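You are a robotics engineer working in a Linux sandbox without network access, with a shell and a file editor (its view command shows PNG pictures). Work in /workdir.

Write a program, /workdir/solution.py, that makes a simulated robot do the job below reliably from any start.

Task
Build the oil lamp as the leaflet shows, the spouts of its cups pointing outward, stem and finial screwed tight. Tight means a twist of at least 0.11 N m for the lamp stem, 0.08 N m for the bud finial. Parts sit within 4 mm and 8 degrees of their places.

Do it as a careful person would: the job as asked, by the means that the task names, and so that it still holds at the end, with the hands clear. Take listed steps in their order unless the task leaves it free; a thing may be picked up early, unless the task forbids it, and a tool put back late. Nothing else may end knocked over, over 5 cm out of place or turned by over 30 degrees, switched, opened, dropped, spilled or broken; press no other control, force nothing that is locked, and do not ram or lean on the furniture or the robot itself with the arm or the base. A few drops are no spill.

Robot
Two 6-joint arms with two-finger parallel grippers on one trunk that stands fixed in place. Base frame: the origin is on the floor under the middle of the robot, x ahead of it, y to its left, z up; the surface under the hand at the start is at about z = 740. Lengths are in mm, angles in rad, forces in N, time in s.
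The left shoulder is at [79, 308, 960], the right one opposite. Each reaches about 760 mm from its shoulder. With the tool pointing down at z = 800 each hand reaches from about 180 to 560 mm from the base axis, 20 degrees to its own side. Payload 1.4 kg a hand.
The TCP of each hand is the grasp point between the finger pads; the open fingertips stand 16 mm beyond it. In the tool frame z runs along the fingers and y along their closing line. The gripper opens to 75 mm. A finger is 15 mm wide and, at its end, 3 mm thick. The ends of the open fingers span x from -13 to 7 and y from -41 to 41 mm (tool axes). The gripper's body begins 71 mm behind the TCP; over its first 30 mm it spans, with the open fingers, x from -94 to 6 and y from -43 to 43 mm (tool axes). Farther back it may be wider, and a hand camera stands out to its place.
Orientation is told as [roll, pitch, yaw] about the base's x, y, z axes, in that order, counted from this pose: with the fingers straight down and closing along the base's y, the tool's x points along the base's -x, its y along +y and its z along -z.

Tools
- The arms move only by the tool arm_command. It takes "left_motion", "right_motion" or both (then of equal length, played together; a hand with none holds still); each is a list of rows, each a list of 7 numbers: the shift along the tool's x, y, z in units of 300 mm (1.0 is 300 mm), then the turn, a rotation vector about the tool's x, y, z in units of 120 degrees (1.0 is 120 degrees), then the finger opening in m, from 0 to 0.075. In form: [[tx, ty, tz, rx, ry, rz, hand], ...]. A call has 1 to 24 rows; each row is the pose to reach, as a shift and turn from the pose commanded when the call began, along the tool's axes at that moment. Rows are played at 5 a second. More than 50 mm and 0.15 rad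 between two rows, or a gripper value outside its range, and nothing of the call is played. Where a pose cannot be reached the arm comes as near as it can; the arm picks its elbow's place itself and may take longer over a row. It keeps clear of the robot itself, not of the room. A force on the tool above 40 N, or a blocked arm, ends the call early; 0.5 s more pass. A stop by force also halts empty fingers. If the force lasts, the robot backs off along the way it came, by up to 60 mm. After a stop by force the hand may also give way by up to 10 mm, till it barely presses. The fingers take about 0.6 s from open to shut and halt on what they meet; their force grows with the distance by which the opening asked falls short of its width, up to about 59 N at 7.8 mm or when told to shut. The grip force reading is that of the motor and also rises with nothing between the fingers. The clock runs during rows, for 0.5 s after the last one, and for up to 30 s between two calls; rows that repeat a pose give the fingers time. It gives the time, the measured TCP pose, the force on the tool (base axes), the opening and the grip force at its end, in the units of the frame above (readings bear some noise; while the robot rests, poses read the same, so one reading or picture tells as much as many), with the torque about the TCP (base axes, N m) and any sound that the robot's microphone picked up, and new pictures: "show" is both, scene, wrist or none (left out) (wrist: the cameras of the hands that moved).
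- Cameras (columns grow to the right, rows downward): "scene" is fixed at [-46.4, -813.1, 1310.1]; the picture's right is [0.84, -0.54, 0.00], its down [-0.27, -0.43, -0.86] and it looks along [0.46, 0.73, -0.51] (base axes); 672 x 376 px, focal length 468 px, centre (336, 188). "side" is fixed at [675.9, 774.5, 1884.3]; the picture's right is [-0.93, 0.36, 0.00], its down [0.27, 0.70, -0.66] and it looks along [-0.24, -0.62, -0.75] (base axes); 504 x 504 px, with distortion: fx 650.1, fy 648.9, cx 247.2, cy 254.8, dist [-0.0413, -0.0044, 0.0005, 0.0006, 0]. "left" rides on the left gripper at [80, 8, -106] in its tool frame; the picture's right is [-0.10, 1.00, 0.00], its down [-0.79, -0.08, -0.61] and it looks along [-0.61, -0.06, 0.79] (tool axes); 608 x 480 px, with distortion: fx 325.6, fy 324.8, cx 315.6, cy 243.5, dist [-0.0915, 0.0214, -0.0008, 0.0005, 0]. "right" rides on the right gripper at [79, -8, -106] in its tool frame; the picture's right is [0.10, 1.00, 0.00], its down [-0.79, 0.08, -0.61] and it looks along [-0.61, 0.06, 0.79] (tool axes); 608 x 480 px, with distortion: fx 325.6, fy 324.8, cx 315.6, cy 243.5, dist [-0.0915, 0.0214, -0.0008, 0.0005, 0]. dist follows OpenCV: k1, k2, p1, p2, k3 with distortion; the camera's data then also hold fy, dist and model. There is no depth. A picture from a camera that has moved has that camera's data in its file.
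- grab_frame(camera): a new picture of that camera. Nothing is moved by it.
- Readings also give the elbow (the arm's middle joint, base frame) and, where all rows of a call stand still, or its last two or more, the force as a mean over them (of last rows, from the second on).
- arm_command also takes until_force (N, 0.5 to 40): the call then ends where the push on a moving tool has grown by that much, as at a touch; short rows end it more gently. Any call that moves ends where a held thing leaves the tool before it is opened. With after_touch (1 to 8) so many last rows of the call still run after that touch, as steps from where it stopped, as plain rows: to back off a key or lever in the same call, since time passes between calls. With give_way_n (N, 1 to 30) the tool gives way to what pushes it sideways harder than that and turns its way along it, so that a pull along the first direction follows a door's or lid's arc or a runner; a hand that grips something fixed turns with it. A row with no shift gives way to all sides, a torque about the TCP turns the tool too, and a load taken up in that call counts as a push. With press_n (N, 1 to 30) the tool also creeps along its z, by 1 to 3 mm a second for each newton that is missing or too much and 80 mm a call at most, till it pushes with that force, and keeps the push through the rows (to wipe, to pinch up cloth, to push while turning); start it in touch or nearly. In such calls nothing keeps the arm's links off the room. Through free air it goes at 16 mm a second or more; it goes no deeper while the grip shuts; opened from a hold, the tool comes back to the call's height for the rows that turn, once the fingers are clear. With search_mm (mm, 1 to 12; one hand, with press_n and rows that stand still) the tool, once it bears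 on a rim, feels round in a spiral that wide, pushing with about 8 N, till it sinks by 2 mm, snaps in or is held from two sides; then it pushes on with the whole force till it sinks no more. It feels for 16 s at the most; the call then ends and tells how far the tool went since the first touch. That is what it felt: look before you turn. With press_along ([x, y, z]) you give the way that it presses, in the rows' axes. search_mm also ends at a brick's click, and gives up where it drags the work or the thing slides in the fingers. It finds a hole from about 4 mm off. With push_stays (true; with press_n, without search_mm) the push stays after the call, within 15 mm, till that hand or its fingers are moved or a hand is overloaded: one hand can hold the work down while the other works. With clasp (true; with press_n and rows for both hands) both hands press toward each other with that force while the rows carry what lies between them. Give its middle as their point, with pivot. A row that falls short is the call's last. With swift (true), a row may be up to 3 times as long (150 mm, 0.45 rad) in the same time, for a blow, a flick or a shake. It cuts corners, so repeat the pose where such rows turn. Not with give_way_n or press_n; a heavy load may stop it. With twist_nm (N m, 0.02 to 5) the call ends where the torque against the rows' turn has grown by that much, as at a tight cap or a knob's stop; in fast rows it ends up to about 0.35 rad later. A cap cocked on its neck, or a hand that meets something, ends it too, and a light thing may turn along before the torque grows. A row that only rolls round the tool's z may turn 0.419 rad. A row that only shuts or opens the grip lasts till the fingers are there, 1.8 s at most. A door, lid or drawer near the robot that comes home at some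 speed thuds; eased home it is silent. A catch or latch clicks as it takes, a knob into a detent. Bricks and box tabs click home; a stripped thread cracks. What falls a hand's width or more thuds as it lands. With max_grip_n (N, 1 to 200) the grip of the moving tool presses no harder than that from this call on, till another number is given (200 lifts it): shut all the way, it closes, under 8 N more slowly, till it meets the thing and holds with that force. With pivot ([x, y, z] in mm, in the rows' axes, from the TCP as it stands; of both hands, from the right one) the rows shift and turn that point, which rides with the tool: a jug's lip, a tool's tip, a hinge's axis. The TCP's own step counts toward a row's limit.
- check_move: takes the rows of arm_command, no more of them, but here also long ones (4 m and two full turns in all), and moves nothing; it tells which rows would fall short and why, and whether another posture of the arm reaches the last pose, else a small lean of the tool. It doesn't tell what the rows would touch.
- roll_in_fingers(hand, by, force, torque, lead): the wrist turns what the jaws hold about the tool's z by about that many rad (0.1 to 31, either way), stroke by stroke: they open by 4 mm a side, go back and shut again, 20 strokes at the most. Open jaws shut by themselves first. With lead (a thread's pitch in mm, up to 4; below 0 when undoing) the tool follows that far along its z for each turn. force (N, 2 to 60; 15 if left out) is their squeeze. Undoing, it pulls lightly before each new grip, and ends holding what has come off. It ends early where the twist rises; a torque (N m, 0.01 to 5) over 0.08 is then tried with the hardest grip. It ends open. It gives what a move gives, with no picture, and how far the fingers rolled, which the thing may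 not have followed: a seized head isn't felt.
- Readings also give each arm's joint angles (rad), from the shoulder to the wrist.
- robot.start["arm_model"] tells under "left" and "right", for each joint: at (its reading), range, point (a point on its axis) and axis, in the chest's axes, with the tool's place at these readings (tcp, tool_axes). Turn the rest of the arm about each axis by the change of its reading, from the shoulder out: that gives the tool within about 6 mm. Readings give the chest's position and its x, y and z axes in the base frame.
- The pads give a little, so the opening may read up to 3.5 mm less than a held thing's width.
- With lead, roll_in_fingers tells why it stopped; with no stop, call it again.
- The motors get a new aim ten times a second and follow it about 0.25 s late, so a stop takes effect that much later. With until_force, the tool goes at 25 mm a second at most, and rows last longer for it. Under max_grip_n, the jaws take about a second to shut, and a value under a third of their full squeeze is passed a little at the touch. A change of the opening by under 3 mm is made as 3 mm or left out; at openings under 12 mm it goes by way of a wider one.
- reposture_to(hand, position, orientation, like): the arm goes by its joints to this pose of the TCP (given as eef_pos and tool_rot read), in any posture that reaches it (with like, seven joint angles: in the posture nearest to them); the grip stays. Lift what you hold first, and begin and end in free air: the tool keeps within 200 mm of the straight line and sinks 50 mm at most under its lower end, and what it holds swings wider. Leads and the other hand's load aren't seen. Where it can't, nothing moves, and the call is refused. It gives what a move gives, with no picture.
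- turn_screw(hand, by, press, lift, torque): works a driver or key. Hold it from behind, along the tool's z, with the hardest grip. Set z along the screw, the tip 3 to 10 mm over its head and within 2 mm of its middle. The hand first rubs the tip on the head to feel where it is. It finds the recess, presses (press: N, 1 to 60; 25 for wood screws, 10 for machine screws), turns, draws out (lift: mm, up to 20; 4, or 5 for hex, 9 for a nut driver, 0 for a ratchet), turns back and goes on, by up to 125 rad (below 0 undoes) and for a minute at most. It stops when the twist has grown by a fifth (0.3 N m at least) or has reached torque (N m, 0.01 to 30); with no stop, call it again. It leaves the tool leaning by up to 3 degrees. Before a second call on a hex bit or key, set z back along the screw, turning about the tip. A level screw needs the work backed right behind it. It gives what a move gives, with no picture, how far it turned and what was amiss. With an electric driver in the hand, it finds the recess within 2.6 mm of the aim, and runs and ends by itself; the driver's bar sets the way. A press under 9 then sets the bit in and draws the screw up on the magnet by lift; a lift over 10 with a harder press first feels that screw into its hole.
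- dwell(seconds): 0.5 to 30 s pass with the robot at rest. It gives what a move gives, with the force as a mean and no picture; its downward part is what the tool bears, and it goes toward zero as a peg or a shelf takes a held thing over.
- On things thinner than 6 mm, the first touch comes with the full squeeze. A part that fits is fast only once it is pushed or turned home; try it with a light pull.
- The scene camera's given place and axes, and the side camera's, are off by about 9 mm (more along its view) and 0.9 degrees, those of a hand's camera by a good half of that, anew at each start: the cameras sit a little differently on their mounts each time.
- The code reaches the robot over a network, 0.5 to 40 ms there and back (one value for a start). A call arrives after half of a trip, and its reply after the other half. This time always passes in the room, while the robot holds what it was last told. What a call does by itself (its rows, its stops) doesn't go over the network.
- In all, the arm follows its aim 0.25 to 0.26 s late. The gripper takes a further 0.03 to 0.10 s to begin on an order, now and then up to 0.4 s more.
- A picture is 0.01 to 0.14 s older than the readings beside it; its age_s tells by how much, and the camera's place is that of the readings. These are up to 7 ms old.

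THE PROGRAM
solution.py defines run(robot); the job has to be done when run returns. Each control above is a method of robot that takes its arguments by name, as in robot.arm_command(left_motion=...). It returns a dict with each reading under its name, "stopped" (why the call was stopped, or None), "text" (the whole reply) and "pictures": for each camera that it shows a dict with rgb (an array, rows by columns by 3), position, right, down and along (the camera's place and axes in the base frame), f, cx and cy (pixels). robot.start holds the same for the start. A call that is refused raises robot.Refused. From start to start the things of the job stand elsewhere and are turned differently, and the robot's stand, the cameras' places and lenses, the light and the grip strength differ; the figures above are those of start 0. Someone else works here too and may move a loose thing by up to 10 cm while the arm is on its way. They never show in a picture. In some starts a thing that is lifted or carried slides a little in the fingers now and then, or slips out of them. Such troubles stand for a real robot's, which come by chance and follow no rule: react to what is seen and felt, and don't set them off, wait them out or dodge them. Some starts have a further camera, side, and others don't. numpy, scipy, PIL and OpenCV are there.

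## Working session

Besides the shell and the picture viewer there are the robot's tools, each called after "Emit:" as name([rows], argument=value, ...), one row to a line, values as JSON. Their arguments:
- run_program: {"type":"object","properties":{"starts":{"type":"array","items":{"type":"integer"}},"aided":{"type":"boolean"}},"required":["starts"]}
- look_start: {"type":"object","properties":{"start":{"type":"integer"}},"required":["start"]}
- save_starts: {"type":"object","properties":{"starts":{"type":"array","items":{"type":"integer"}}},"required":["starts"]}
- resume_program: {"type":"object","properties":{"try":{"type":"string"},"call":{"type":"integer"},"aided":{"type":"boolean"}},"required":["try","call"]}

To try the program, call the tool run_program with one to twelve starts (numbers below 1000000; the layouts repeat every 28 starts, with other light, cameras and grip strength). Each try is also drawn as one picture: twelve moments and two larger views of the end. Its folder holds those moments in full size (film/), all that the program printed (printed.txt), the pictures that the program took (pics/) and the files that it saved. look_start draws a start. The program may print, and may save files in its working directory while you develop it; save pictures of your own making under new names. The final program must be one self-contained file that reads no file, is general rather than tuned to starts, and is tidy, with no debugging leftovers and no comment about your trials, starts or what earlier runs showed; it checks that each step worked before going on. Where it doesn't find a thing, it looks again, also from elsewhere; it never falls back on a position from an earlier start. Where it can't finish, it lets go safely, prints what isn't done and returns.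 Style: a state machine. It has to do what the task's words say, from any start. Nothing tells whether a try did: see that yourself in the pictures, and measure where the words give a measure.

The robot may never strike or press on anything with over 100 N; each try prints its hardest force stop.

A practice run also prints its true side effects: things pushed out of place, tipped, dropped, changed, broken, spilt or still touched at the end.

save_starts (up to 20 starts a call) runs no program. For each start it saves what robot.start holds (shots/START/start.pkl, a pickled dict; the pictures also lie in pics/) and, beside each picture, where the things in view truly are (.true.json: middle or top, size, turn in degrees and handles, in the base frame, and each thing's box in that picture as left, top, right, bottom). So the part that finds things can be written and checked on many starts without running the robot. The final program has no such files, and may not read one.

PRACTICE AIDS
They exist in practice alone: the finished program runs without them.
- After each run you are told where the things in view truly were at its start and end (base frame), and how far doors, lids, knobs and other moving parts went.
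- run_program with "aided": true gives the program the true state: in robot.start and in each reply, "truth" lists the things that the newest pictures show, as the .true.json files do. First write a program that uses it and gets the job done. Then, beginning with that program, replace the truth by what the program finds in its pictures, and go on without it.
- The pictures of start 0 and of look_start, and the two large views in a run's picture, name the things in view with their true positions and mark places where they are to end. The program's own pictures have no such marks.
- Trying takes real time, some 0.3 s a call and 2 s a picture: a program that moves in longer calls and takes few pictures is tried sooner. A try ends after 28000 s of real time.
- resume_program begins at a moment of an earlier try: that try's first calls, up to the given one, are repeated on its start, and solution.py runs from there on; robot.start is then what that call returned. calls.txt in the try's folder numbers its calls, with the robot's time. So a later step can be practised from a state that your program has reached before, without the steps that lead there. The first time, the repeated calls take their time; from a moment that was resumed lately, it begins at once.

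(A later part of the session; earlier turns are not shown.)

```bash
cd /workdir; cat src/55_looking.py src/60_handling.py
```

```text
# ---------------------------------------------------------------------------------------------
# Finding things
# ---------------------------------------------------------------------------------------------

SEEN = 0.4
CLOSE = 310.0
DIRECTIONS = spin(ROLLS[::2])


def upright_freedom(pose, middle, shifts, turns):
    """Likely small steps of a body along and round the base's axes."""
    return freedom(shifts, turns, shift(middle) @ frame(pose[:3, :3].T))


def turn_merits(view, shape, poses, others):
    """How well each of several turns of a nearly round shape agrees with the picture."""
    contours = [Contour(view, shape, pose, others) for pose in poses]
    return np.array([(agreement(*contour.edges(4), 0, 1.3) - 0.3).sum() if len(contour) else 0 for contour in contours])


def find_board(views, lamp):
    """Pose of the board, from the felt that the views show; the lamp's place refines it where the two agree."""
    foot = standing(lamp)[:3, 3]
    felt = np.concatenate([view.ground_of(blob, BOARD) for view in views for blob in blobs(view.materials.felt, 3000)])
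    felt = thinned(felt[norm(felt - foot) < 520], 4)
    angles = heading(foot) + np.arange(-45, 45, 0.25) * DEG
    angle = angles[np.diff(np.percentile(toward(angles) @ felt[::5].T, [0.5, 99.5], axis=1), axis=0).argmin()]
    askew = wrap(lamp[2] - angle, SLOTS[1])
    axes = spin(angle + askew * (abs(askew) < 3 * DEG))
    low, high = np.percentile(apply(inv(axes), felt)[:, :2], [0.3, 99.7], axis=0)
    free = np.maximum(BOARD_HALF - (high - low) / 2, 0) + 10
    middle = np.clip(apply(inv(axes), foot)[:2] - [10, 0], (low + high) / 2 - free, (low + high) / 2 + free)
    return axes @ shift(*middle, BOARD)


def find_leaflet(views, board):
    """The leaflet as (shape, pose): a sheet that leans back from the line where its paper meets the table."""
    paper = []
    for view in views:
        for blob in blobs(view.materials.white, 500):
            points = apply(inv(board), view.ground_of(blob, TABLE))
            points = thinned(points[(abs(points[:, :2] - [290, 0]) < [170, 450]).all(1)], 8)
            paper += [points] * (len(points) > 60)
    if not paper:
        return None
    paper = thinned(np.concatenate(paper), 4)
    turns = spin(np.arange(-40, 41) * DEG)
    depths = turns[:, :3, 0] @ paper.T
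    fronts = np.percentile(depths, 0.4, axis=1)
    best = (depths < fronts[:, None] + 20).sum(1).argmax()
    along = (paper @ turns[best, :3, 1])[depths[best] < fronts[best] + 20]
    low, high = np.percentile(along, [1, 99])
    half = max(high - low, 2 * LEAFLET_WIDTH - (high - low) - 30) / 2 + 8
    edge = np.linspace([0, -half, 0], [0, half, 0], 12)
    sheet = loft([np.r_[edge[::-1], edge + 2 * X] + z * Z for z in np.linspace(0, 360, 10)])
    return (Shape([sheet], brass=False),
            board @ turns[best] @ shift(fronts[best] - 2, (low + high) / 2, TABLE - BOARD) @ turn(LEAFLET_LEAN * Y))


class Looking:
    """Both hands at the bench. One works at a time, while the other waits at its side."""

    def __init__(self, robot):
        self.hands = [Hand(robot, "left"), Hand(robot, "right")]
        self.bench = Bench()
        self.away = set()
        self.views, self.sightings, self.fingers, self.places = [], [], [], []

    def travel(self, hand, tool, hold=1):
        for other in self.hands:
            if other is not hand:
                self.park(other)
        self.away.discard(hand)
        hand.sync()
        hand.follow(*route(hand, tool, self.bench.obstacles()), hold=hold)
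        self.check_grip(hand)

    def park(self, hand):
        if hand not in self.away:
            side = np.sign(hand.shoulder[1])
            hand.sync()
            pose = shift(hand.shoulder + [130, 215 * side, 1000]) @ spin(side * 55 * DEG) @ DOWN
            hand.follow(*route(hand, pose, self.bench.obstacles()), hold=0)
            self.away.add(hand)

    def check_grip(self, hand):
        if hand.part and hand.reading("opening") < 0.5 * hand.width:
            raise Interrupted(f"the {hand.part.kind.name} has slipped out of the fingers")

    def look_from(self, hand, tool):
        """A view from this tool pose, or from as near to it as the arm gets."""
        hand.asked = 0 if hand.part else OPEN
        with contextlib.suppress(OutOfReach):
            self.travel(hand, tool)
        view = hand.look()
        view.blockers += [(hand.part.kind.shape, view.tool @ hand.held)] if hand.part else []
        return view

    def outlooks(self, hand, targets, ranges, yaws, pitches, lowest=875):
        """Tool poses in free air from which the camera sees one of the targets."""
        targets = np.reshape(targets, (-1, 1, 1, 1, 3))
        azimuth = heading(targets - hand.shoulder)
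        turns = turn(-toward(azimuth + np.pi / 2) * np.reshape(pitches, (-1, 1)) * DEG) @ spin(
            azimuth + np.reshape(yaws, (-1, 1)) * DEG) @ DOWN
        camera = turns @ hand.mount()
        ray = unit(camera[..., :3, 2] - 0.3 * camera[..., :3, 1])
        tools = (shift(targets - camera[..., :3, 3] - ray * np.reshape(ranges, (-1, 1, 1, 1))) @ turns).reshape(-1, 4, 4)
        tools = tools[(tools[:, 2, 3] > lowest) & (hand.strain(tools) < 1.5)]
        return tools[self.bench.obstacles().clearance(tools, (hand_balls(hand) if hand.part else gripper_balls(OPEN))[::2], 40) > 35]

    # The lamp, which also serves to calibrate the arms

    def spot_lamp(self, view):
        """Best match of the lamp anywhere in a view."""
        body, materials = self.bench.lamp_body(), view.materials
        points = np.concatenate([apply(pose, shape.skin) for shape, pose in body])
        uneven = any(len(self.bench.fitted_of(kind)) % 5 for kind in (ARMS, CUPS))
        turns = np.arange(0, 360 if uneven else 72, 9 if self.bench.fitted else 24) * DEG
        best = Fit(None, 0, None, 0)
        for blob in blobs(grown(grown(materials.metal, -4), 4), 1500)[:4]:
            if materials.felt[grown(blob, 7) & ~grown(blob, 4)].mean() > 0.35:
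                middle = view.ground_of(blob, BOARD + 30).mean(0)
                poses = standing(np.c_[np.tile(middle[:2], (len(turns), 1)), turns])
                evidence = np.where(blob, 1, -0.7 * ~(materials.metal | materials.hidden)).astype(np.float32)
                for _ in range(2):
                    poses, merits = overlay(view, points, 4, poses, evidence, blob)
                for pose in poses[np.argsort(-merits)[:3]]:
                    nearer = np.r_[0.05 * apply(inv(pose), view.pose[:3, 3]), 0, 0, 0]
                    modes = np.c_[freedom(4, [0.06, 0.06, 0.15], shift(0, 0, 40)), nearer]
                    found = fit(view, body, pose, modes, searches=3)
                    if found.count > 120 and found.score > best.score:
                        best = found
        return best

    def see_lamp(self, view, doubt=2.0, turns=(0,)):
        """Corrects the lamp's pose, where it is about doubt mm off and has turned by about one of these degrees."""
        lamp, hand = self.bench.lamp, view.hand
        others = [(hand.part.kind.shape, view.tool @ hand.held)] if hand.part else []
        modes = freedom([doubt, doubt, 1], [0.004, 0.004, 0.012 * doubt], shift(0, 0, 70))
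        found = max((fit(view, self.bench.lamp_body(), standing(place_of(lamp.pose) + angle * DEG * Z), modes, others,
                         1 + (doubt > 2)) for angle in turns), key=lambda each: each.score)
        self.lamp_score = found.score  #DEV
        if doubt > 3 or found.score < SEEN: note("lamp", view, [(shape, found.pose @ M) for shape, M in self.bench.lamp_body()], found.score, found.count, step_of(inv(lamp.pose) @ found.pose))  #DEV
        if found.score < SEEN and doubt < 4:
            return self.see_lamp(view, 5, turns)
        if found.score < SEEN - 0.1:
            raise Interrupted("the lamp is not where it was")
        lamp.pose = found.pose

    def see_fingers(self, view):
        """Measures the camera's seat by the fingers, which stand still in its pictures."""
        hand = view.hand
        if not hand.part and sum(who is hand for who, _, _ in self.fingers) < 3:
            (shape, tool), view.blockers = view.blockers[0], []
            found = fit(view, shape, tool, freedom([5, 5, 7], 0.6 * DEG, hand.mount()), searches=2)
            note("fingers", None, [], hand.name, found.score, step_of(inv(hand.given_mount) @ inv(found.pose) @ view.pose))  #DEV
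            if found.score > 0.55:
                self.fingers.append((hand, inv(view.pose) @ found.pose, whitening(found.information, freedom(0.3, 0.2 * DEG))))
                self.places = calibrate(self.hands, self.sightings, self.fingers, self.places)
            hand.locate(view)

    def overlook(self, hand, target, ranges=(330, 380, 430)):
        """A view of a place from well above it, if the hand has one."""
        tools = self.outlooks(hand, target, ranges, (-60, -30, 0, 30, 60), (0, 12, 24, 36), 930)
        return self.look_from(hand, tools[np.argmin(hand.strain(tools) + lean_of(tools @ DOWN))]) if len(tools) else None

    def find_lamp(self, hand=None):
        """Looks from ever wider round the front of the robot till the lamp shows; gives the hand that saw it."""
        spots = [(450, -60), (450, 60), (400, -330), (400, 330), (600, -200), (600, 200), (250, -560), (250, 560)]
        for x, y in ([self.bench.lamp.pose[:2, 3]] if self.bench.lamp else []) + spots:
            view = self.overlook(hand or self.hands[int(y < 0)], (x, y, BOARD))
            if not view:
                continue
            self.see_fingers(view)
            self.views.append(view)
            found = self.spot_lamp(view)
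            note("lamp?", view, [(shape, found.pose @ M) for shape, M in self.bench.lamp_body() if found.pose is not None], found.score, found.count)  #DEV
            if found.score > 0.45:
                self.bench.lamp = Part(BASES, standing(place_of(found.pose)))
                return view.hand
        raise Interrupted("the lamp's base is nowhere to be seen")

    def sight_base(self, hand, view, sure):
        """Adds a view of the base to the calibration."""
        lamp = self.bench.lamp
        found = fit(view, BASE, lamp.pose, freedom(3.5, 0.015, shift(0, 0, 50)), searches=2)
        if not sure or found.score < 0.45:
            found = max(found, self.spot_lamp(view), key=lambda each: each.score)
        note("base", view, [(BASE, found.pose)], hand.name, found.score, found.count, step_of(inv(lamp.pose) @ found.pose))  #DEV
        if found.score > 0.45 and found.count > 120:
            twist = heading((inv(lamp.pose) @ found.pose)[:3, 0])
            unturn = spin(wrap(twist, SLOTS[1]) - twist)
            pose, axes = found.pose @ unturn, np.kron(np.eye(2), unturn[:3, :3])
            if norm(pose[:2, 3] - lamp.pose[:2, 3]) > (15 if sure else 30 + 0.12 * norm((pose - view.pose)[:3, 3])):
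                self.places.append(place_of(pose))
            white = whitening(axes.T @ found.information @ axes, freedom(0.5, 0.15 * DEG, inv(pose) @ view.tool))
            self.sightings.append((hand, len(self.places) - 1, view.joints, inv(view.pose) @ pose, white))
            self.places = calibrate(self.hands, self.sightings, self.fingers, self.places)
            lamp.pose = standing(self.places[-1])

    def calibrate_hand(self, hand, count):
        """Looks at the base in postures that differ as much as they can."""
        tried = [sighting[2] for sighting in self.sightings if sighting[0] is hand]
        for _ in range(count + 4):
            seen = sum(sighting[0] is hand for sighting in self.sightings)
            if seen >= count:
                break
            tools = self.outlooks(hand, apply(self.bench.lamp.pose, 45 * Z), (200, 240, 290, 350, 430, 520),
                                  np.arange(-100, 101, 20), (-12, 0, 12, 24, 36), 905)
            if not len(tools):
                break
            joints = hand.joints_for(tools)[0]
            novelty = norm((joints[:, None] - (tried or [hand.joints + 9])) * [1.5, 1, 1, 1, 1, 0.5]).min(1)
            distance = norm((tools @ hand.mount())[:, :3, 3] - self.bench.lamp.middle)
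            merit = np.minimum(novelty, 1.2) - distance / 330 - 0.1 * norm(joints - hand.joints) - 0.2 * hand.strain(tools)
            view = self.look_from(hand, tools[merit.argmax()])
            tried.append(view.joints)
            self.see_fingers(view)
            self.sight_base(hand, view, seen >= 3)
            self.views.append(view)
        hand.calibrated = seen >= 4
        note("errors", None, [], hand.name, hand.errors[:6].tolist() and (hand.errors[:6] / DEG).round(2).tolist(), hand.errors[6:12], (hand.errors[12:] / DEG), self.places[-1] / [1, 1, DEG])  #DEV

    # The board and the loose parts

    def map_furniture(self):
        views = [view for view in self.views if view.hand.calibrated]
        for view in views:
            view.hand.locate(view)
        self.bench.board = find_board(views, self.places[0])
        self.bench.leaflet = find_leaflet(views, self.bench.board)
        note("board", None, [], step_of(self.bench.board), self.bench.leaflet and step_of(self.bench.leaflet[1]))  #DEV

    def missing(self, kind):
        known = self.bench.fitted + self.bench.loose + [hand.part for hand in self.hands if hand.part]
        return kind.count - sum(part.kind is kind for part in known)

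    def judge(self, view, kind, guess, others, doubt=3.0, tilt=0.03):
        """Fits a part; its merit tells how well its edges and its metal show."""
        modes = upright_freedom(guess, kind.shape.centre, [doubt, doubt, 3], [tilt, tilt, max(tilt, 0.12)])
        found = fit(view, kind.shape, guess, modes, others, 2)
        if kind is CUPS and found.score > SEEN - 0.1:
            turns = found.pose @ spin(ROLLS)
            found = fit(view, CUP, turns[turn_merits(view, CUP, turns, others).argmax()], modes / 3, others, 0)
        points = apply(found.pose, kind.shape.skin)
        shown = view.sample(~view.materials.hidden, points).mean()
        metal = view.sample(view.materials.metal, points).mean() / max(shown, 0.7)
        return Part(kind, found.pose, found.score * min(metal / 0.7, 1) * (found.count > 25))

    def recognise(self, view, blob, unknown, others, any_way):
        """The part that explains a blob best; any_way also tries turns in which it could not rest on its own."""
        materials, guesses = view.materials, []
        evidence = np.where(blob, 1, np.where(materials.felt, -1, -0.5) * ~unknown).astype(np.float32)
        spot = np.median(view.ground_of(blob, BOARD + 12, 1), 0)
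        spot[2] = self.bench.floor(spot)
        for kind in LEAFLET_ORDER:
            if self.bench.free_seats(kind):
                turns = (spin(ROLLS[::1 + (kind is CUPS)])[:, None] @ np.r_[kind.rests, kind.falls]).reshape(-1, 4, 4)
                if any_way and self.missing(kind) > 0:
                    turns = np.r_[turns, frame(Rotation.random(1200 if kind is ARMS else 250, 1).as_matrix())]
< truncated lines 263-347 >
...])), cells).astype(np.float32)
        across, down, distances = abs(seen[..., 0] / seen[..., 2]), seen[..., 1] / seen[..., 2], norm(seen)
        shows = (seen[..., 2] > 0) & (down > -0.66) & (across < 0.8) & ((down < -0.25) | (down < 0.2) & (across < 0.2))
        lamp = cKDTree(np.concatenate([apply(pose, shape.skin) for shape, pose in self.bench.lamp_shapes()])[::3])
        behind = np.flatnonzero(norm((cells - self.bench.lamp.middle)[:, :2]) < 190)
        eyes = np.array([(tool @ hand.mount())[:3, 3] for hand, tool in choices])[:, None]
        for part in (0.15, 0.25, 0.35):
            shows[:, behind] &= lamp.query(cells[behind] + part * (eyes - cells[behind]), distance_upper_bound=16)[0] > 16
        for _ in range(looks):
            if not any(self.missing(kind) > 0 for kind in LEAFLET_ORDER):
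                break
            sharp = np.clip((CLOSE - 15 - distances) / 50, 0, 1.5)
            gains = (shows * np.where(metal, sharp, 0.4 * (distances < 450) + 0.4 * sharp)) @ doubts
            gains *= np.where([hand in self.away for hand in self.hands], 0.4, 1)[sides]
            best = gains.argmax()
            if gains[best] < 0.3:
                break
            view = self.look_from(*choices[best])
            if near is None:
                self.views.append(view)
                self.map_furniture()
            hidden, rest = self.scan(view, (tries[shows[best] & metal] >= 2).any())
            shown = view.sample(~hidden, cells) & (distances[best] < 450)
            found = view.sample(grown(rest, 5), cells)
            tries += shows[best]
            metal = found | metal & ~shown
            doubts = np.where(found, 40 * 0.4 ** tries, np.where(shown, 0, np.where(shows[best], 0.3, 1) * doubts))
            shows[best] = False
            note("explored", view, self.bench.shapes(), choices[best][0].name, gains[best], doubts.sum(), metal.sum(), [self.missing(kind) for kind in LEAFLET_ORDER])  #DEV


# ---------------------------------------------------------------------------------------------
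# Picking up and setting down
# ---------------------------------------------------------------------------------------------

PLAY = 14.0
DETOUR = 2.0
PLAIN = 0.55
HEADROOM = 65.0


class Grasp(namedtuple("Grasp", "cost hand part pose width")):
    """A hand's way to take a part: the tool's pose in the part's frame, and the part's width there."""

    @property
    def skew(self):
        return abs(self.pose[2, 1])

    @property
    def opening(self):
        return self.width + PLAY + 30 * self.skew


class Handling(Looking):
    """Takes parts up, and lays them elsewhere till a hand can hold them as their fitting needs."""

    def __init__(self, robot):
        super().__init__(robot)
        self.vain_looks = []

    def neighbours(self, part):
        """Shapes that may hide some of a loose or held part."""
        return self.bench.lamp_shapes() + [(other.kind.shape, other.pose) for other in self.bench.loose
                                           if other is not part and norm(other.middle - part.middle) < 110]

    def examine(self, view, part):
        """Looks closely at a loose part, which may have been mistaken or moved; gives what lies there."""
        others = self.bench.shapes(part)
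        found = self.judge(view, part.kind, part.pose, others, 6)
        note("examine", view, [(part.kind.shape, found.pose)], part.kind.name, found.merit, step_of(inv(part.pose) @ found.pose))  #DEV
        self.bench.loose.remove(part)
        if found.merit < (SEEN if part.kind is ARMS else PLAIN):
            unknown = view.materials.hidden | grown(view.silhouette(others), 3)
            expected = view.silhouette([(part.kind.shape, part.pose)])
            metal = grown(grown(view.materials.metal & ~unknown, -1), 1) & grown(expected, 50)
            pieces = [blob for blob in blobs(metal, 60) if (blob & expected).any()]
            other = pieces and self.recognise(view, np.any(pieces, 0), unknown, others, True)
            if other: note("anew", view, [(other.kind.shape, other.pose)], other.kind.name, other.merit, other.middle, lean_of(other.pose) / DEG)  #DEV
            if other and other.merit > found.merit + 0.04:
                found = other
        if found.merit < SEEN:
            raise Interrupted(f"the {part.kind.name} is not where it was")
        self.enlist(found)
        return found

    def refind(self, view, part):
        """Corrects the pose of a part that is about to be gripped."""
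        if part not in self.bench.loose:
            return self.see_lamp(view, 3)
        modes = upright_freedom(part.pose, part.kind.shape.centre, 1.5, [0.015, 0.015, 0.03])
        found = fit(view, part.kind.shape, part.pose, modes, self.neighbours(part), 2)
        note("refind", view, [(part.kind.shape, found.pose)], part.kind.name, found.score, found.count, step_of(inv(part.pose) @ found.pose))  #DEV
        if found.score < SEEN - 0.05:
            raise Interrupted(f"the {part.kind.name} is not where it was")
        part.pose = found.pose

    def tool_for(self, grasp, back=0):
        return self.bench.pose_of(grasp.part) @ grasp.pose @ shift(0, 0, -back)

    def approach(self, grasp):
        """Brings the open fingers to just before a part, and gives the view from there."""
        grasp.hand.asked = min(grasp.opening + 12, OPEN)
        self.travel(grasp.hand, self.tool_for(grasp, 42), hold=2)
        return grasp.hand.look()

    def close_on(self, grasp):
        hand = grasp.hand
        hand.asked = min(grasp.opening, OPEN)
        hand.line(self.tool_for(grasp, 18), 12, hold=2)
        self.refind(hand.look(), grasp.part)
        hand.line(self.tool_for(grasp, 8), 5)
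        points = apply(self.bench.pose_of(grasp.part), grasp.part.kind.shape.points)
        sunk = np.clip((self.bench.floor(points) - points[:, 2]).max(), 0, 3.5) * (grasp.part.kind is ARMS)
        hand.line(self.tool_for(grasp, sunk - 1.2), 4, touching=True)
        note("at grasp", None, [], step_of(inv(self.tool_for(grasp)) @ hand.tool), hand.reading("contact_force"))  #DEV
        self.shut(grasp)

    def shut(self, grasp):
        opening = grasp.hand.grip(0)
        note("grip", None, [], opening)  #DEV
        if not grasp.width - 3.5 - 15 * grasp.skew < opening < grasp.opening - 5:
            raise Interrupted(f"the fingers missed the {grasp.part.kind.name}")

    def lift(self, grasp):
        """Takes up what the fingers have closed on, and looks how it sits in them."""
        hand, part = grasp.hand, grasp.part
        held = inv(hand.tool) @ part.pose
        hand.part, hand.width, hand.held = part, grasp.width, shift(0, -apply(held, grasp.pose[:3, 3])[1], 0) @ held
        self.bench.loose.remove(part)
        hand.line(shift(0, 0, max(32, part.kind.depth + 8)) @ hand.tool, 8, hold=2)
        self.check_grip(hand)
        self.see_held(hand.look())

    def see_held(self, view):
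        """Finds how the part sits in the fingers, even if it has slid, or they have turned it square to themselves."""
        hand = view.hand
        part, shape = hand.part, hand.part.kind.shape
        part.pose, pad = view.tool @ hand.held, inv(hand.held) @ shift(0, 0, 8)
        others, axis = self.neighbours(part), hand.held[:3, 2]
        found = fit(view, shape, part.pose, freedom([1.5, 0.7, 1.5], [0.02, 0.04, 0.03], pad), others, 2)
        for share in (0, 0.5, 1) if abs(axis[1]) > 0.15 else (0,):
            held = turn(share * np.arcsin(axis[1]) * unit(np.cross(Y, axis)), 9 * Z) @ hand.held
            modes = freedom([4, 1, 4], [0.04, 0.2, 0.06], inv(held) @ shift(0, 0, 8))
            wide = fit(view, shape, view.tool @ held, modes, others, 3)
            found = wide if wide.score > found.score + 0.04 else found
        note("held", view, [(shape, found.pose)], found.score, wide.score, found.count, step_of(inv(part.pose @ pad) @ found.pose @ pad))  #DEV
        hand.held, hand.match = inv(view.tool) @ found.pose, found.score

    def let_go(self, hand):
        """Opens the fingers and draws them back."""
        hand.part = None
        hand.grip(max(hand.asked, hand.reading("opening") + PLAY + 2))
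        hand.sync()
        hand.line(hand.tool @ shift(0, 0, -42), 10, hold=2)

    def taking(self, hand, part, tools, openings, obstacles):
        """Cost of taking up a part at these tool poses; those that have failed before cost more."""
        eyes = (tools @ shift(0, 0, -30) @ hand.mount())[..., :3, 3]
        return (effort(hand, tools, openings, obstacles) + blindness(eyes, part.middle, obstacles)
                + sum(norm(eyes - eye) < 50 for eye in self.vain_looks))

    def pick_efforts(self, part, obstacles):
        """Cost of each hand, hold and roll for taking up a part."""
        kind = part.kind
        tools, openings = part.pose @ kind.grasps, kind.widths[:, None] + PLAY
        return np.array([self.taking(hand, part, tools, openings, obstacles) for hand in self.hands]) + kind.roll_costs

    def skew_grasp(self, part, hand):
        """A hand's best grasp on a lying part that none of the proper holds can reach."""
        kind = part.kind
        poses = (inv(part.pose) @ shift(apply(part.pose, kind.waist * Z)) @ SLANTS).reshape(-1, 4, 4)
        skews = abs(poses[:, 2, 1])
        openings = kind.widths[0] + PLAY + 5 * np.round(6 * skews)
        costs = self.taking(hand, part, part.pose @ poses, openings, self.bench.obstacles(part))
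        costs += np.where(skews < 0.75, 8 * skews ** 2, np.inf)
        return Grasp(costs.min(), hand, part, poses[costs.argmin()], kind.widths[0])

    def fitting_efforts(self, kind, bench):
        """Cost of each hand, hold and roll for bringing a part to the best of the free seats."""
        seats = np.array([bench.seat_pose(kind, seat) for seat in bench.free_seats(kind)])
        tools, obstacles = seats[:, None, None] @ kind.grasps, bench.obstacles()
        costs = np.array([effort(hand, tools, kind.widths[:, None] + PLAY, obstacles, HEADROOM).min(0)
                          for hand in self.hands])
        return (costs.min(-1, keepdims=True) if kind.round else costs) + kind.hold_costs[:, None]

    def best_grasp(self, parts, costs):
        """The cheapest of the grasps whose costs are given for each part, hand, hold and roll."""
        which, side, hold, roll = np.unravel_index(costs.argmin(), costs.shape)
        kind = parts[which].kind
        return Grasp(costs.min(), self.hands[side], parts[which], kind.grasps[hold, roll], kind.widths[hold])

    def free_spots(self, kind, obstacles):
        """Places on the board with room for a part."""
        size = norm(kind.shape.points[:, :2] - kind.shape.centre[:2]).max()
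        spots = apply(self.bench.board, np.mgrid[-150:151:10, -360:361:10, :1].reshape(3, -1).T)
        spots = spots[self.bench.on_board(spots, size + 8) & (norm(spots - self.bench.site) > 125 + size)]
        room = obstacles.tree.query(spots + 12 * Z)[0] - size
        return thinned(spots[np.argsort(-room)[:(room > 16).sum()]], 50)

    def crowding(self, kind, poses, obstacles):
        """Cost of resting poses that leave little room round the part."""
        points = apply(poses, kind.balls[::2, :3])
        room = obstacles.tree.query(points, distance_upper_bound=40)[0].min(-1)
        fits = (room > 14) & self.bench.on_board(points, 6).all(-1)
        return np.where(fits, 0.3 * (1 - np.minimum(room, 40) / 40), np.inf)

    def roadmap(self, part, fitting):
        """Values of resting poses and of holds, given what each hand and hold costs in fitting the part.

        Gives the poses (spot, rest, direction), the cost that is left from each, and the cost that is
        left for each hand and hold where the part is set down at least once more.
        """
        kind, obstacles = part.kind, self.bench.obstacles(part, later=True)
        rests = kind.rests[:1] if kind is CUPS else kind.rests
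        poses = kind.resting(DIRECTIONS[None] @ rests[:, None], self.free_spots(kind, obstacles)[:, None, None])
        costs = np.stack([effort(hand, poses[..., None, :, :] @ kind.holds, kind.widths + PLAY, obstacles)
                          for hand in self.hands], -2)
        if kind is not ARMS:
            costs[:, 0] = costs[:, 0].min(1, keepdims=True)
        crowding = self.crowding(kind, poses, obstacles)
        onward = np.full(fitting.shape, np.inf)
        for _ in range(4):
            left = crowding + (costs + np.minimum(fitting, onward)).min((-1, -2))
            onward = DETOUR + (costs + left[..., None, None]).min((0, 1, 2), initial=np.inf)
        return poses, left, onward

    def best_rest(self, hand, fitting):
        """The resting pose for the held part that serves best for what is still to be done with it."""
        part, kind, obstacles = hand.part, hand.part.kind, self.bench.obstacles(later=True)

        def bother(poses):
            tools = poses @ inv(hand.held)
            return (effort(hand, tools, hand.width + PLAY, obstacles) + self.crowding(kind, poses, obstacles)
                    + norm(tools[..., :3, 3] - hand.tool[:3, 3]) / 2000)

        poses, left, onward = self.roadmap(part, fitting)
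        spots = apply(poses, kind.shape.centre)[..., None, :] * [1, 1, 0] + BOARD * Z
        rolls = np.zeros(1) if kind is ARMS else np.array([0.5, -0.5]) * np.pi - heading(inv(hand.held)[:3, 1])
        poses = kind.resting(frame(poses[..., None, :3, :3]) @ spin(rolls), spots)
        costs = bother(poses) + np.minimum(left, 20)[..., None]
        choices = list(zip(costs.ravel(), poses.reshape(-1, 4, 4)))
        if costs.min(initial=np.inf) > 6:
            as_held = kind.resting(DIRECTIONS[:, None] @ frame((hand.tool @ hand.held)[:3, :3]), spots[:, 0, 0, 0])
            for poses, costs in zip(as_held, bother(as_held)):
                for k in np.argsort(costs)[:min(4, np.isfinite(costs).sum())]:
                    left = self.pick_efforts(Part(kind, poses[k]), obstacles) + np.minimum(fitting, onward)[..., None]
                    choices.append((costs[k] + min(left.min(), 20) + 2, poses[k]))
        cost, pose = min(choices, key=lambda choice: choice[0], default=(np.inf, None))
        if not np.isfinite(cost):
            raise Interrupted(f"no room to set the {kind.name} down")
        note("set down", None, [], kind.name, hand.name, pose[:3, 3], lean_of(pose) / DEG, cost, len(spots))  #DEV
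        return pose

    def set_down(self, hand, fitting):
        part, pose = hand.part, self.best_rest(hand, fitting)
        self.travel(hand, shift(0, 0, 28) @ pose @ inv(hand.held))
        self.see_held(hand.look())
        hand.line(shift(0, 0, -5) @ pose @ inv(hand.held), 5, hold=2, touching=True)
        self.check_grip(hand)
        part.pose = hand.tool @ hand.held
        note("down", None, [], step_of(inv(pose) @ part.pose), hand.reading("contact_force"))  #DEV
        self.bench.loose.append(part)
        self.let_go(hand)
        self.examine(hand.look(), part)
```

```bash
cd /workdir; sed -n 250,350p src/55_looking.py; cat src/27_kinds.py
```

```text
        return Part(kind, found.pose, found.score * min(metal / 0.7, 1) * (found.count > 25))

    def recognise(self, view, blob, unknown, others, any_way):
        """The part that explains a blob best; any_way also tries turns in which it could not rest on its own."""
        materials, guesses = view.materials, []
        evidence = np.where(blob, 1, np.where(materials.felt, -1, -0.5) * ~unknown).astype(np.float32)
        spot = np.median(view.ground_of(blob, BOARD + 12, 1), 0)
        spot[2] = self.bench.floor(spot)
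        for kind in LEAFLET_ORDER:
            if self.bench.free_seats(kind):
                turns = (spin(ROLLS[::1 + (kind is CUPS)])[:, None] @ np.r_[kind.rests, kind.falls]).reshape(-1, 4, 4)
                if any_way and self.missing(kind) > 0:
                    turns = np.r_[turns, frame(Rotation.random(1200 if kind is ARMS else 250, 1).as_matrix())]
                elif not any_way:
                    turns = turns[lean_of(turns) < 130 * DEG]
                if kind.round:
                    turns = turns[np.unique(np.round(8 * turns[:, :3, 2]), axis=0, return_index=True)[1]]
                poses, merits = overlay(view, kind.shape.fine_skin, 2, kind.resting(turns, spot), evidence, blob)
                merits *= np.where(lean_of(poses) > 130 * DEG, 0.9, 1)
                guesses += [(merits[k], kind, poses[k]) for k in np.argsort(-merits)[:12 if any_way else 3]]
        guesses.sort(key=lambda guess: -guess[0])
        best, most = None, -np.inf
        for cover, kind, pose in guesses[:20 if any_way else 7]:
            if cover > 0.6 * guesses[0][0] and norm(apply(pose, kind.shape.centre) - spot) < 90:
                level = (self.bench.floor(apply(pose, kind.shape.skin)) == spot[2]).all()
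                for tilt in (0.03,) if level and not any_way else (0.03, 0.2):
                    part = self.judge(view, kind, pose, others, tilt=tilt)
                    mask = view.silhouette([(kind.shape, part.pose)])
                    merit = part.merit + 0.5 * (evidence * mask).sum() / blob.sum() - 0.1 * tilt
                    points = apply(part.pose, kind.shape.skin)
                    afloat = abs((points[:, 2] - self.bench.floor(points)).min())
                    merit -= 0.12 * (lean_of(part.pose) > 130 * DEG) + 0.012 * max(afloat - 3, 0)
                    if merit > most:
                        best, most = part, merit
        return best

    def enlist(self, part):
        """Adds a loose part to the known ones; of too many of a kind the least sure is dropped."""
        loose = self.bench.loose
        loose.append(part)
        if self.missing(part.kind) < 0:
            loose.remove(min((other for other in loose if other.kind is part.kind), key=lambda other: other.merit))

    def scan(self, view, any_way=False):
        """Brings the loose parts up to date with a view; gives the masks of what it hides and of unexplained metal."""
        bench, materials, eye = self.bench, view.materials, view.pose[:3, 3]
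        hidden = materials.hidden | grown(view.silhouette(bench.lamp_shapes() + bench.furniture()), 4)
        for part in list(bench.loose):
            points = apply(part.pose, part.kind.shape.skin)
            shown = view.sample(~hidden, points).mean()
            if shown > 0.5 and view.sample(grown(materials.metal, 3) & ~hidden, points).mean() < 0.35 * shown:
                note("gone", view, [(part.kind.shape, part.pose)], part.kind.name, part.middle)  #DEV
                bench.loose.remove(part)
        for seat in bench.board @ RACK_SEATS if self.missing(ARMS) > 0 else []:
            middle = apply(seat, ARM.centre)
            if norm(middle - eye) < CLOSE + 40 and all(norm(part.middle - middle) > 18 for part in bench.loose):
                part = self.judge(view, ARMS, seat, bench.shapes(), 4)
                note("rack", view, [(ARM, part.pose)], part.merit, step_of(inv(seat) @ part.pose))  #DEV
                if part.merit > SEEN:
                    self.enlist(part)
        rest = grown(grown(materials.metal & ~hidden, -1), 1)
        for blob in blobs(rest, 60):
            for _ in range(3):
                known = grown(view.silhouette([(part.kind.shape, part.pose) for part in bench.loose]), 4)
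                rest &= ~known
                piece = (blobs(blob & rest, 60) or [None])[0]
                if piece is None:
                    break
                spot = view.ground_of(piece, BOARD + 12, 1).mean(0)
                area = piece.sum() * (apply(inv(view.pose), spot)[2] / view.focal[0]) ** 2
                beside = any(norm(part.middle - spot) < part.kind.shape.radius + 4 for part in bench.loose)
                if area < (260 if beside else 110) or not self.in_region(spot):
                    rest &= ~piece
                    continue
                cut = np.pad(materials.hidden[2:-2, 2:-2], 2, constant_values=True)[grown(piece, 3) & ~piece].mean()
                if norm(spot - eye) > CLOSE or cut > 0.15:
                    break
                part = self.recognise(view, piece, hidden | known, bench.shapes(), any_way)
                if part: note("part", view, [(part.kind.shape, part.pose)], part.kind.name, part.merit, part.middle, lean_of(part.pose) / DEG, heading(part.pose[:3, 0]) / DEG, area)  #DEV
                if not part or part.merit < SEEN:
                    break
                self.enlist(part)
        return hidden, rest

    def in_region(self, points):
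        local = apply(inv(self.bench.board), points)
        return (abs(local[..., :2] - [50, 0]) < [240, 480]).all(-1)

    def explore(self, near=None, looks=24):
        """Looks over the bench, first round a given place, till all parts are known."""
        cells = apply(self.bench.board, np.mgrid[-175:286:15, -470:471:15, 12:13].reshape(3, -1).T)
        doubts = np.ones(len(cells)) if near is None else 0.05 + 20 * np.exp(-(norm((cells - near)[:, :2]) / 90) ** 2)
        tries, metal = np.zeros(len(cells)), np.zeros(len(cells), bool)
        targets = apply(self.bench.board, np.mgrid[-130:231:90, -420:421:105, 12:13].reshape(3, -1).T)
        choices = [(hand, tool) for hand in self.hands if hand.calibrated
                   for tool in self.outlooks(hand, targets, (215, 260, 330), (-70, -25, 25, 70), (-8, 8, 24))]
        sides = np.array([self.hands.index(hand) for hand, _ in choices])
        seen = apply(inv(np.array([tool @ hand.mount() for hand, tool in choices])), cells).astype(np.float32)
        across, down, distances = abs(seen[..., 0] / seen[..., 2]), seen[..., 1] / seen[..., 2], norm(seen)
        shows = (seen[..., 2] > 0) & (down > -0.66) & (across < 0.8) & ((down < -0.25) | (down < 0.2) & (across < 0.2))
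        lamp = cKDTree(np.concatenate([apply(pose, shape.skin) for shape, pose in self.bench.lamp_shapes()])[::3])

DOWN = np.diag([-1.0, 1.0, -1.0, 1.0])
ROLLS = np.arange(-180, 180, 15) * DEG


def standing(place):
    """Pose of the base on the board, from its place (x, y, turn)."""
    return shift(place * [1, 1, 0] + BOARD * Z) @ spin(place[..., 2])


def place_of(pose):
    return np.r_[apply(pose, 70 * Z)[:2], heading(pose[:3, 0])]


def hold(point, pitch, beyond):
    """Tool pose in a part's frame, leaning toward -x, with the fingertips so far beyond the point.

    The camera is on the tool's lower side where the pitch (in degrees) is above 0, else on its upper side.
    """
    return shift(point) @ spin(np.pi * (pitch < 0)) @ turn(-pitch * DEG * Y) @ DOWN @ shift(1.5, 0, beyond - 16)


def holds_above(point, width, drop, pitches):
    """Holds whose lowest fingertip corner stays that far under the point: (pose, width, cost in fitting)."""
    return [(hold(point, p, min(drop, (drop - 6.3 * abs(np.sin(p * DEG))) / np.cos(p * DEG))), width, (p / 25) ** 2)
            for p in pitches]


def holds_across(point, width, pitches):
    """Holds on a part that lies on its side.

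    The steeper ones serve only to lay it elsewhere. A camera on the upper side looks along the part and sees it badly.
    """
    return [(hold(point, side * p, 6.5), width, cost if p < 50 else np.inf)
            for p in pitches for side, cost in ((1, 1.5), (-1, 7))]


def pan_holds():
    """Holds across an arm's pan, for an arm that lies on its side or stands far off."""
    slants = [(90, side * p) for p in (32, 39, 46, 62, 78, 100) for side in (1, -1)] + [(30, 51), (30, 56)]
    return [(shift(PEG_AT, 0, 4.6) @ spin(way * azimuth * DEG) @ hold((0, 0, 0), p, 7), 22, 2.5 if abs(p) < 50 else np.inf)
            for azimuth, p in slants for way in (1, -1)]


def tipped(*leans):
    return turn(np.multiply.outer(leans, Y) * DEG)


class Kind:
    """A kind of part: its seats on the lamp, how it may lie, and the holds that the fingers can take on it.

    From the mouth of its seat the part's tip sinks by depth, of which thread is screwed; below home it is in.
    Rests are the turns in which it can be set down, and falls those in which it may be found besides.
    Rolls are the turns of a hold round the part's axis, with their costs; without them the part is round.
    The waist is the height of a place on the axis that can be gripped from any side while the part lies.
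    """

    def __init__(self, name, shape, holds, seats=(), depth=0, thread=0, tip=(0, 0, 0), rests=(), falls=(), rolls=None,
                 waist=None):
        self.name, self.shape, self.waist = name, shape, waist
        self.seats, self.rests, self.falls = (np.reshape(poses, (-1, 4, 4)) for poses in (seats, rests, falls))
        self.count, self.depth, self.thread, self.tip = len(self.seats), depth, thread, np.array(tip, float)
        self.home = min(thread + 3, (thread + depth) / 2)
        self.holds, self.widths, self.hold_costs = map(np.array, zip(*holds))
        self.round = rolls is None
        self.rolls, self.roll_costs = (ROLLS, 0 * ROLLS) if self.round else map(np.array, rolls)
        self.grasps = spin(self.rolls)[None] @ self.holds[:, None]
        self.balls = np.insert(thinned(shape.skin, 10), 3, 4, axis=1)

    def tip_offset(self, pose):
        """How far the tip is from its place, for a pose in the seat's frame."""
        return apply(pose, self.tip) - self.tip

    def resting(self, turns, spots):
        """Poses with these turns in which the part's middle is over the spots and it touches their level."""
        lowest = (turns[..., 2, :3] @ self.shape.points.T).min(-1)
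        middle = apply(turns, self.shape.centre)
        return shift(spots - middle * [1, 1, 0] - lowest[..., None] * Z) @ turns


PITCHES, STEEP, ACROSS = (0, 5, 10, 15, 20, 25, 30, 38), (0, 8, 16, 24, 32, 42), (40, 44, 48, 70, 90, 110, 122)
BASES = Kind("base", BASE, holds_above((0, 0, 70), 60, 8, PITCHES + (46,)))
ARMS = Kind("arm", ARM, holds_above((5.5, 0, 6), 8.2, 4.5, PITCHES + (46,)) + pan_holds(),
            spin(SLOTS) @ shift(SLOT_RADIUS, 0, HUB_TOP), 15.4, tip=(0, 0, -15.5),
            rests=[*tipped(-2.5) @ turn(np.outer([1, -1], X) * 78.5 * DEG), *tipped(-10)], rolls=([0.0], [0.0]))
COLLARS = Kind("collar", COLLAR, holds_above((0, 0, 14), 25, 7.5, PITCHES + (-15, -30, 46)), shift(0, 0, 86.8), 26.2,
               rests=tipped(0), falls=tipped(180))
STEMS = Kind("stem", STEM, holds_above((0, 0, 29), 23.6, 10, STEEP) + holds_across((0, 0, 29), 23.6, ACROSS),
             shift(0, 0, 102.8), 10.2, 4, rests=tipped(0, 92.7), waist=29)
CUPS = Kind("cup", CUP,
            holds_above((0, 0, 24), 42, 11, PITCHES + (-15, -30, -38)) + holds_across((0, 0, 23), 42, (48, 65, 90)),
            ARMS.seats @ ON_PEG, 8.6, rests=tipped(0, 62),
            falls=[*tipped(62) @ spin(np.array([-45, 45, -100, 100, 180]) * DEG), *tipped(180)],
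            rolls=(ROLLS, 0.3 * np.sin(ROLLS) ** 2 + 8 * np.sin(ROLLS) ** 8), waist=21)
DISHES = Kind("dish", DISH, holds_above((0, 0, 18), 18.3, 11, PITCHES + (-15, -30, 46)), shift(0, 0, 160), 32.8,
              rests=tipped(0), falls=tipped(165))
FINIALS = Kind("finial", FINIAL, holds_above((0, 0, 17), 22, 13, STEEP) + holds_across((0, 0, 21), 22, ACROSS),
               shift(0, 0, 184), 8.6, 5.5, rests=tipped(0, 90), waist=21)
SLANTS = spin(ROLLS)[:, None] @ np.array([hold((0, 0, 0), p, 6.5) for p in (-43, -36, -25, 0, 25, 36, 43, 48)])
LEAFLET_ORDER = (ARMS, COLLARS, STEMS, CUPS, DISHES, FINIALS)


@functools.lru_cache(64)
def gripper_balls(opening):
    """Balls (x, y, z, radius) that fill the gripper, its camera and the wrist."""
    balls = []
    for z in (14, 8, 1, -8, -19, -32, -47, -58):
        _, front, back, thick, relief = (np.interp(z, FINGER[:, 0], column) for column in FINGER.T)
        radius = max(thick / 2, 2)
        count = int((front - back) / (2 * radius + 4)) + 1
        for x, r in np.linspace([front - radius, radius], [back + min(radius, 4), min(radius, 4)], count + 1):
            balls += [(x, side * (opening / 2 + relief + r), z, r) for side in (1, -1)]
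    balls += [(x, y, -87, 20) for x in (-76, -44, -12) for y in (-36, 0, 36)]
    balls += [(-44, 0, -125, 36), (-44, 0, -180, 38), (-44, 0, -235, 50), (15, 0, -120, 14), (48, 0, -120, 14),
              (87, 0, -116, 21)]
    return np.array(balls)
```

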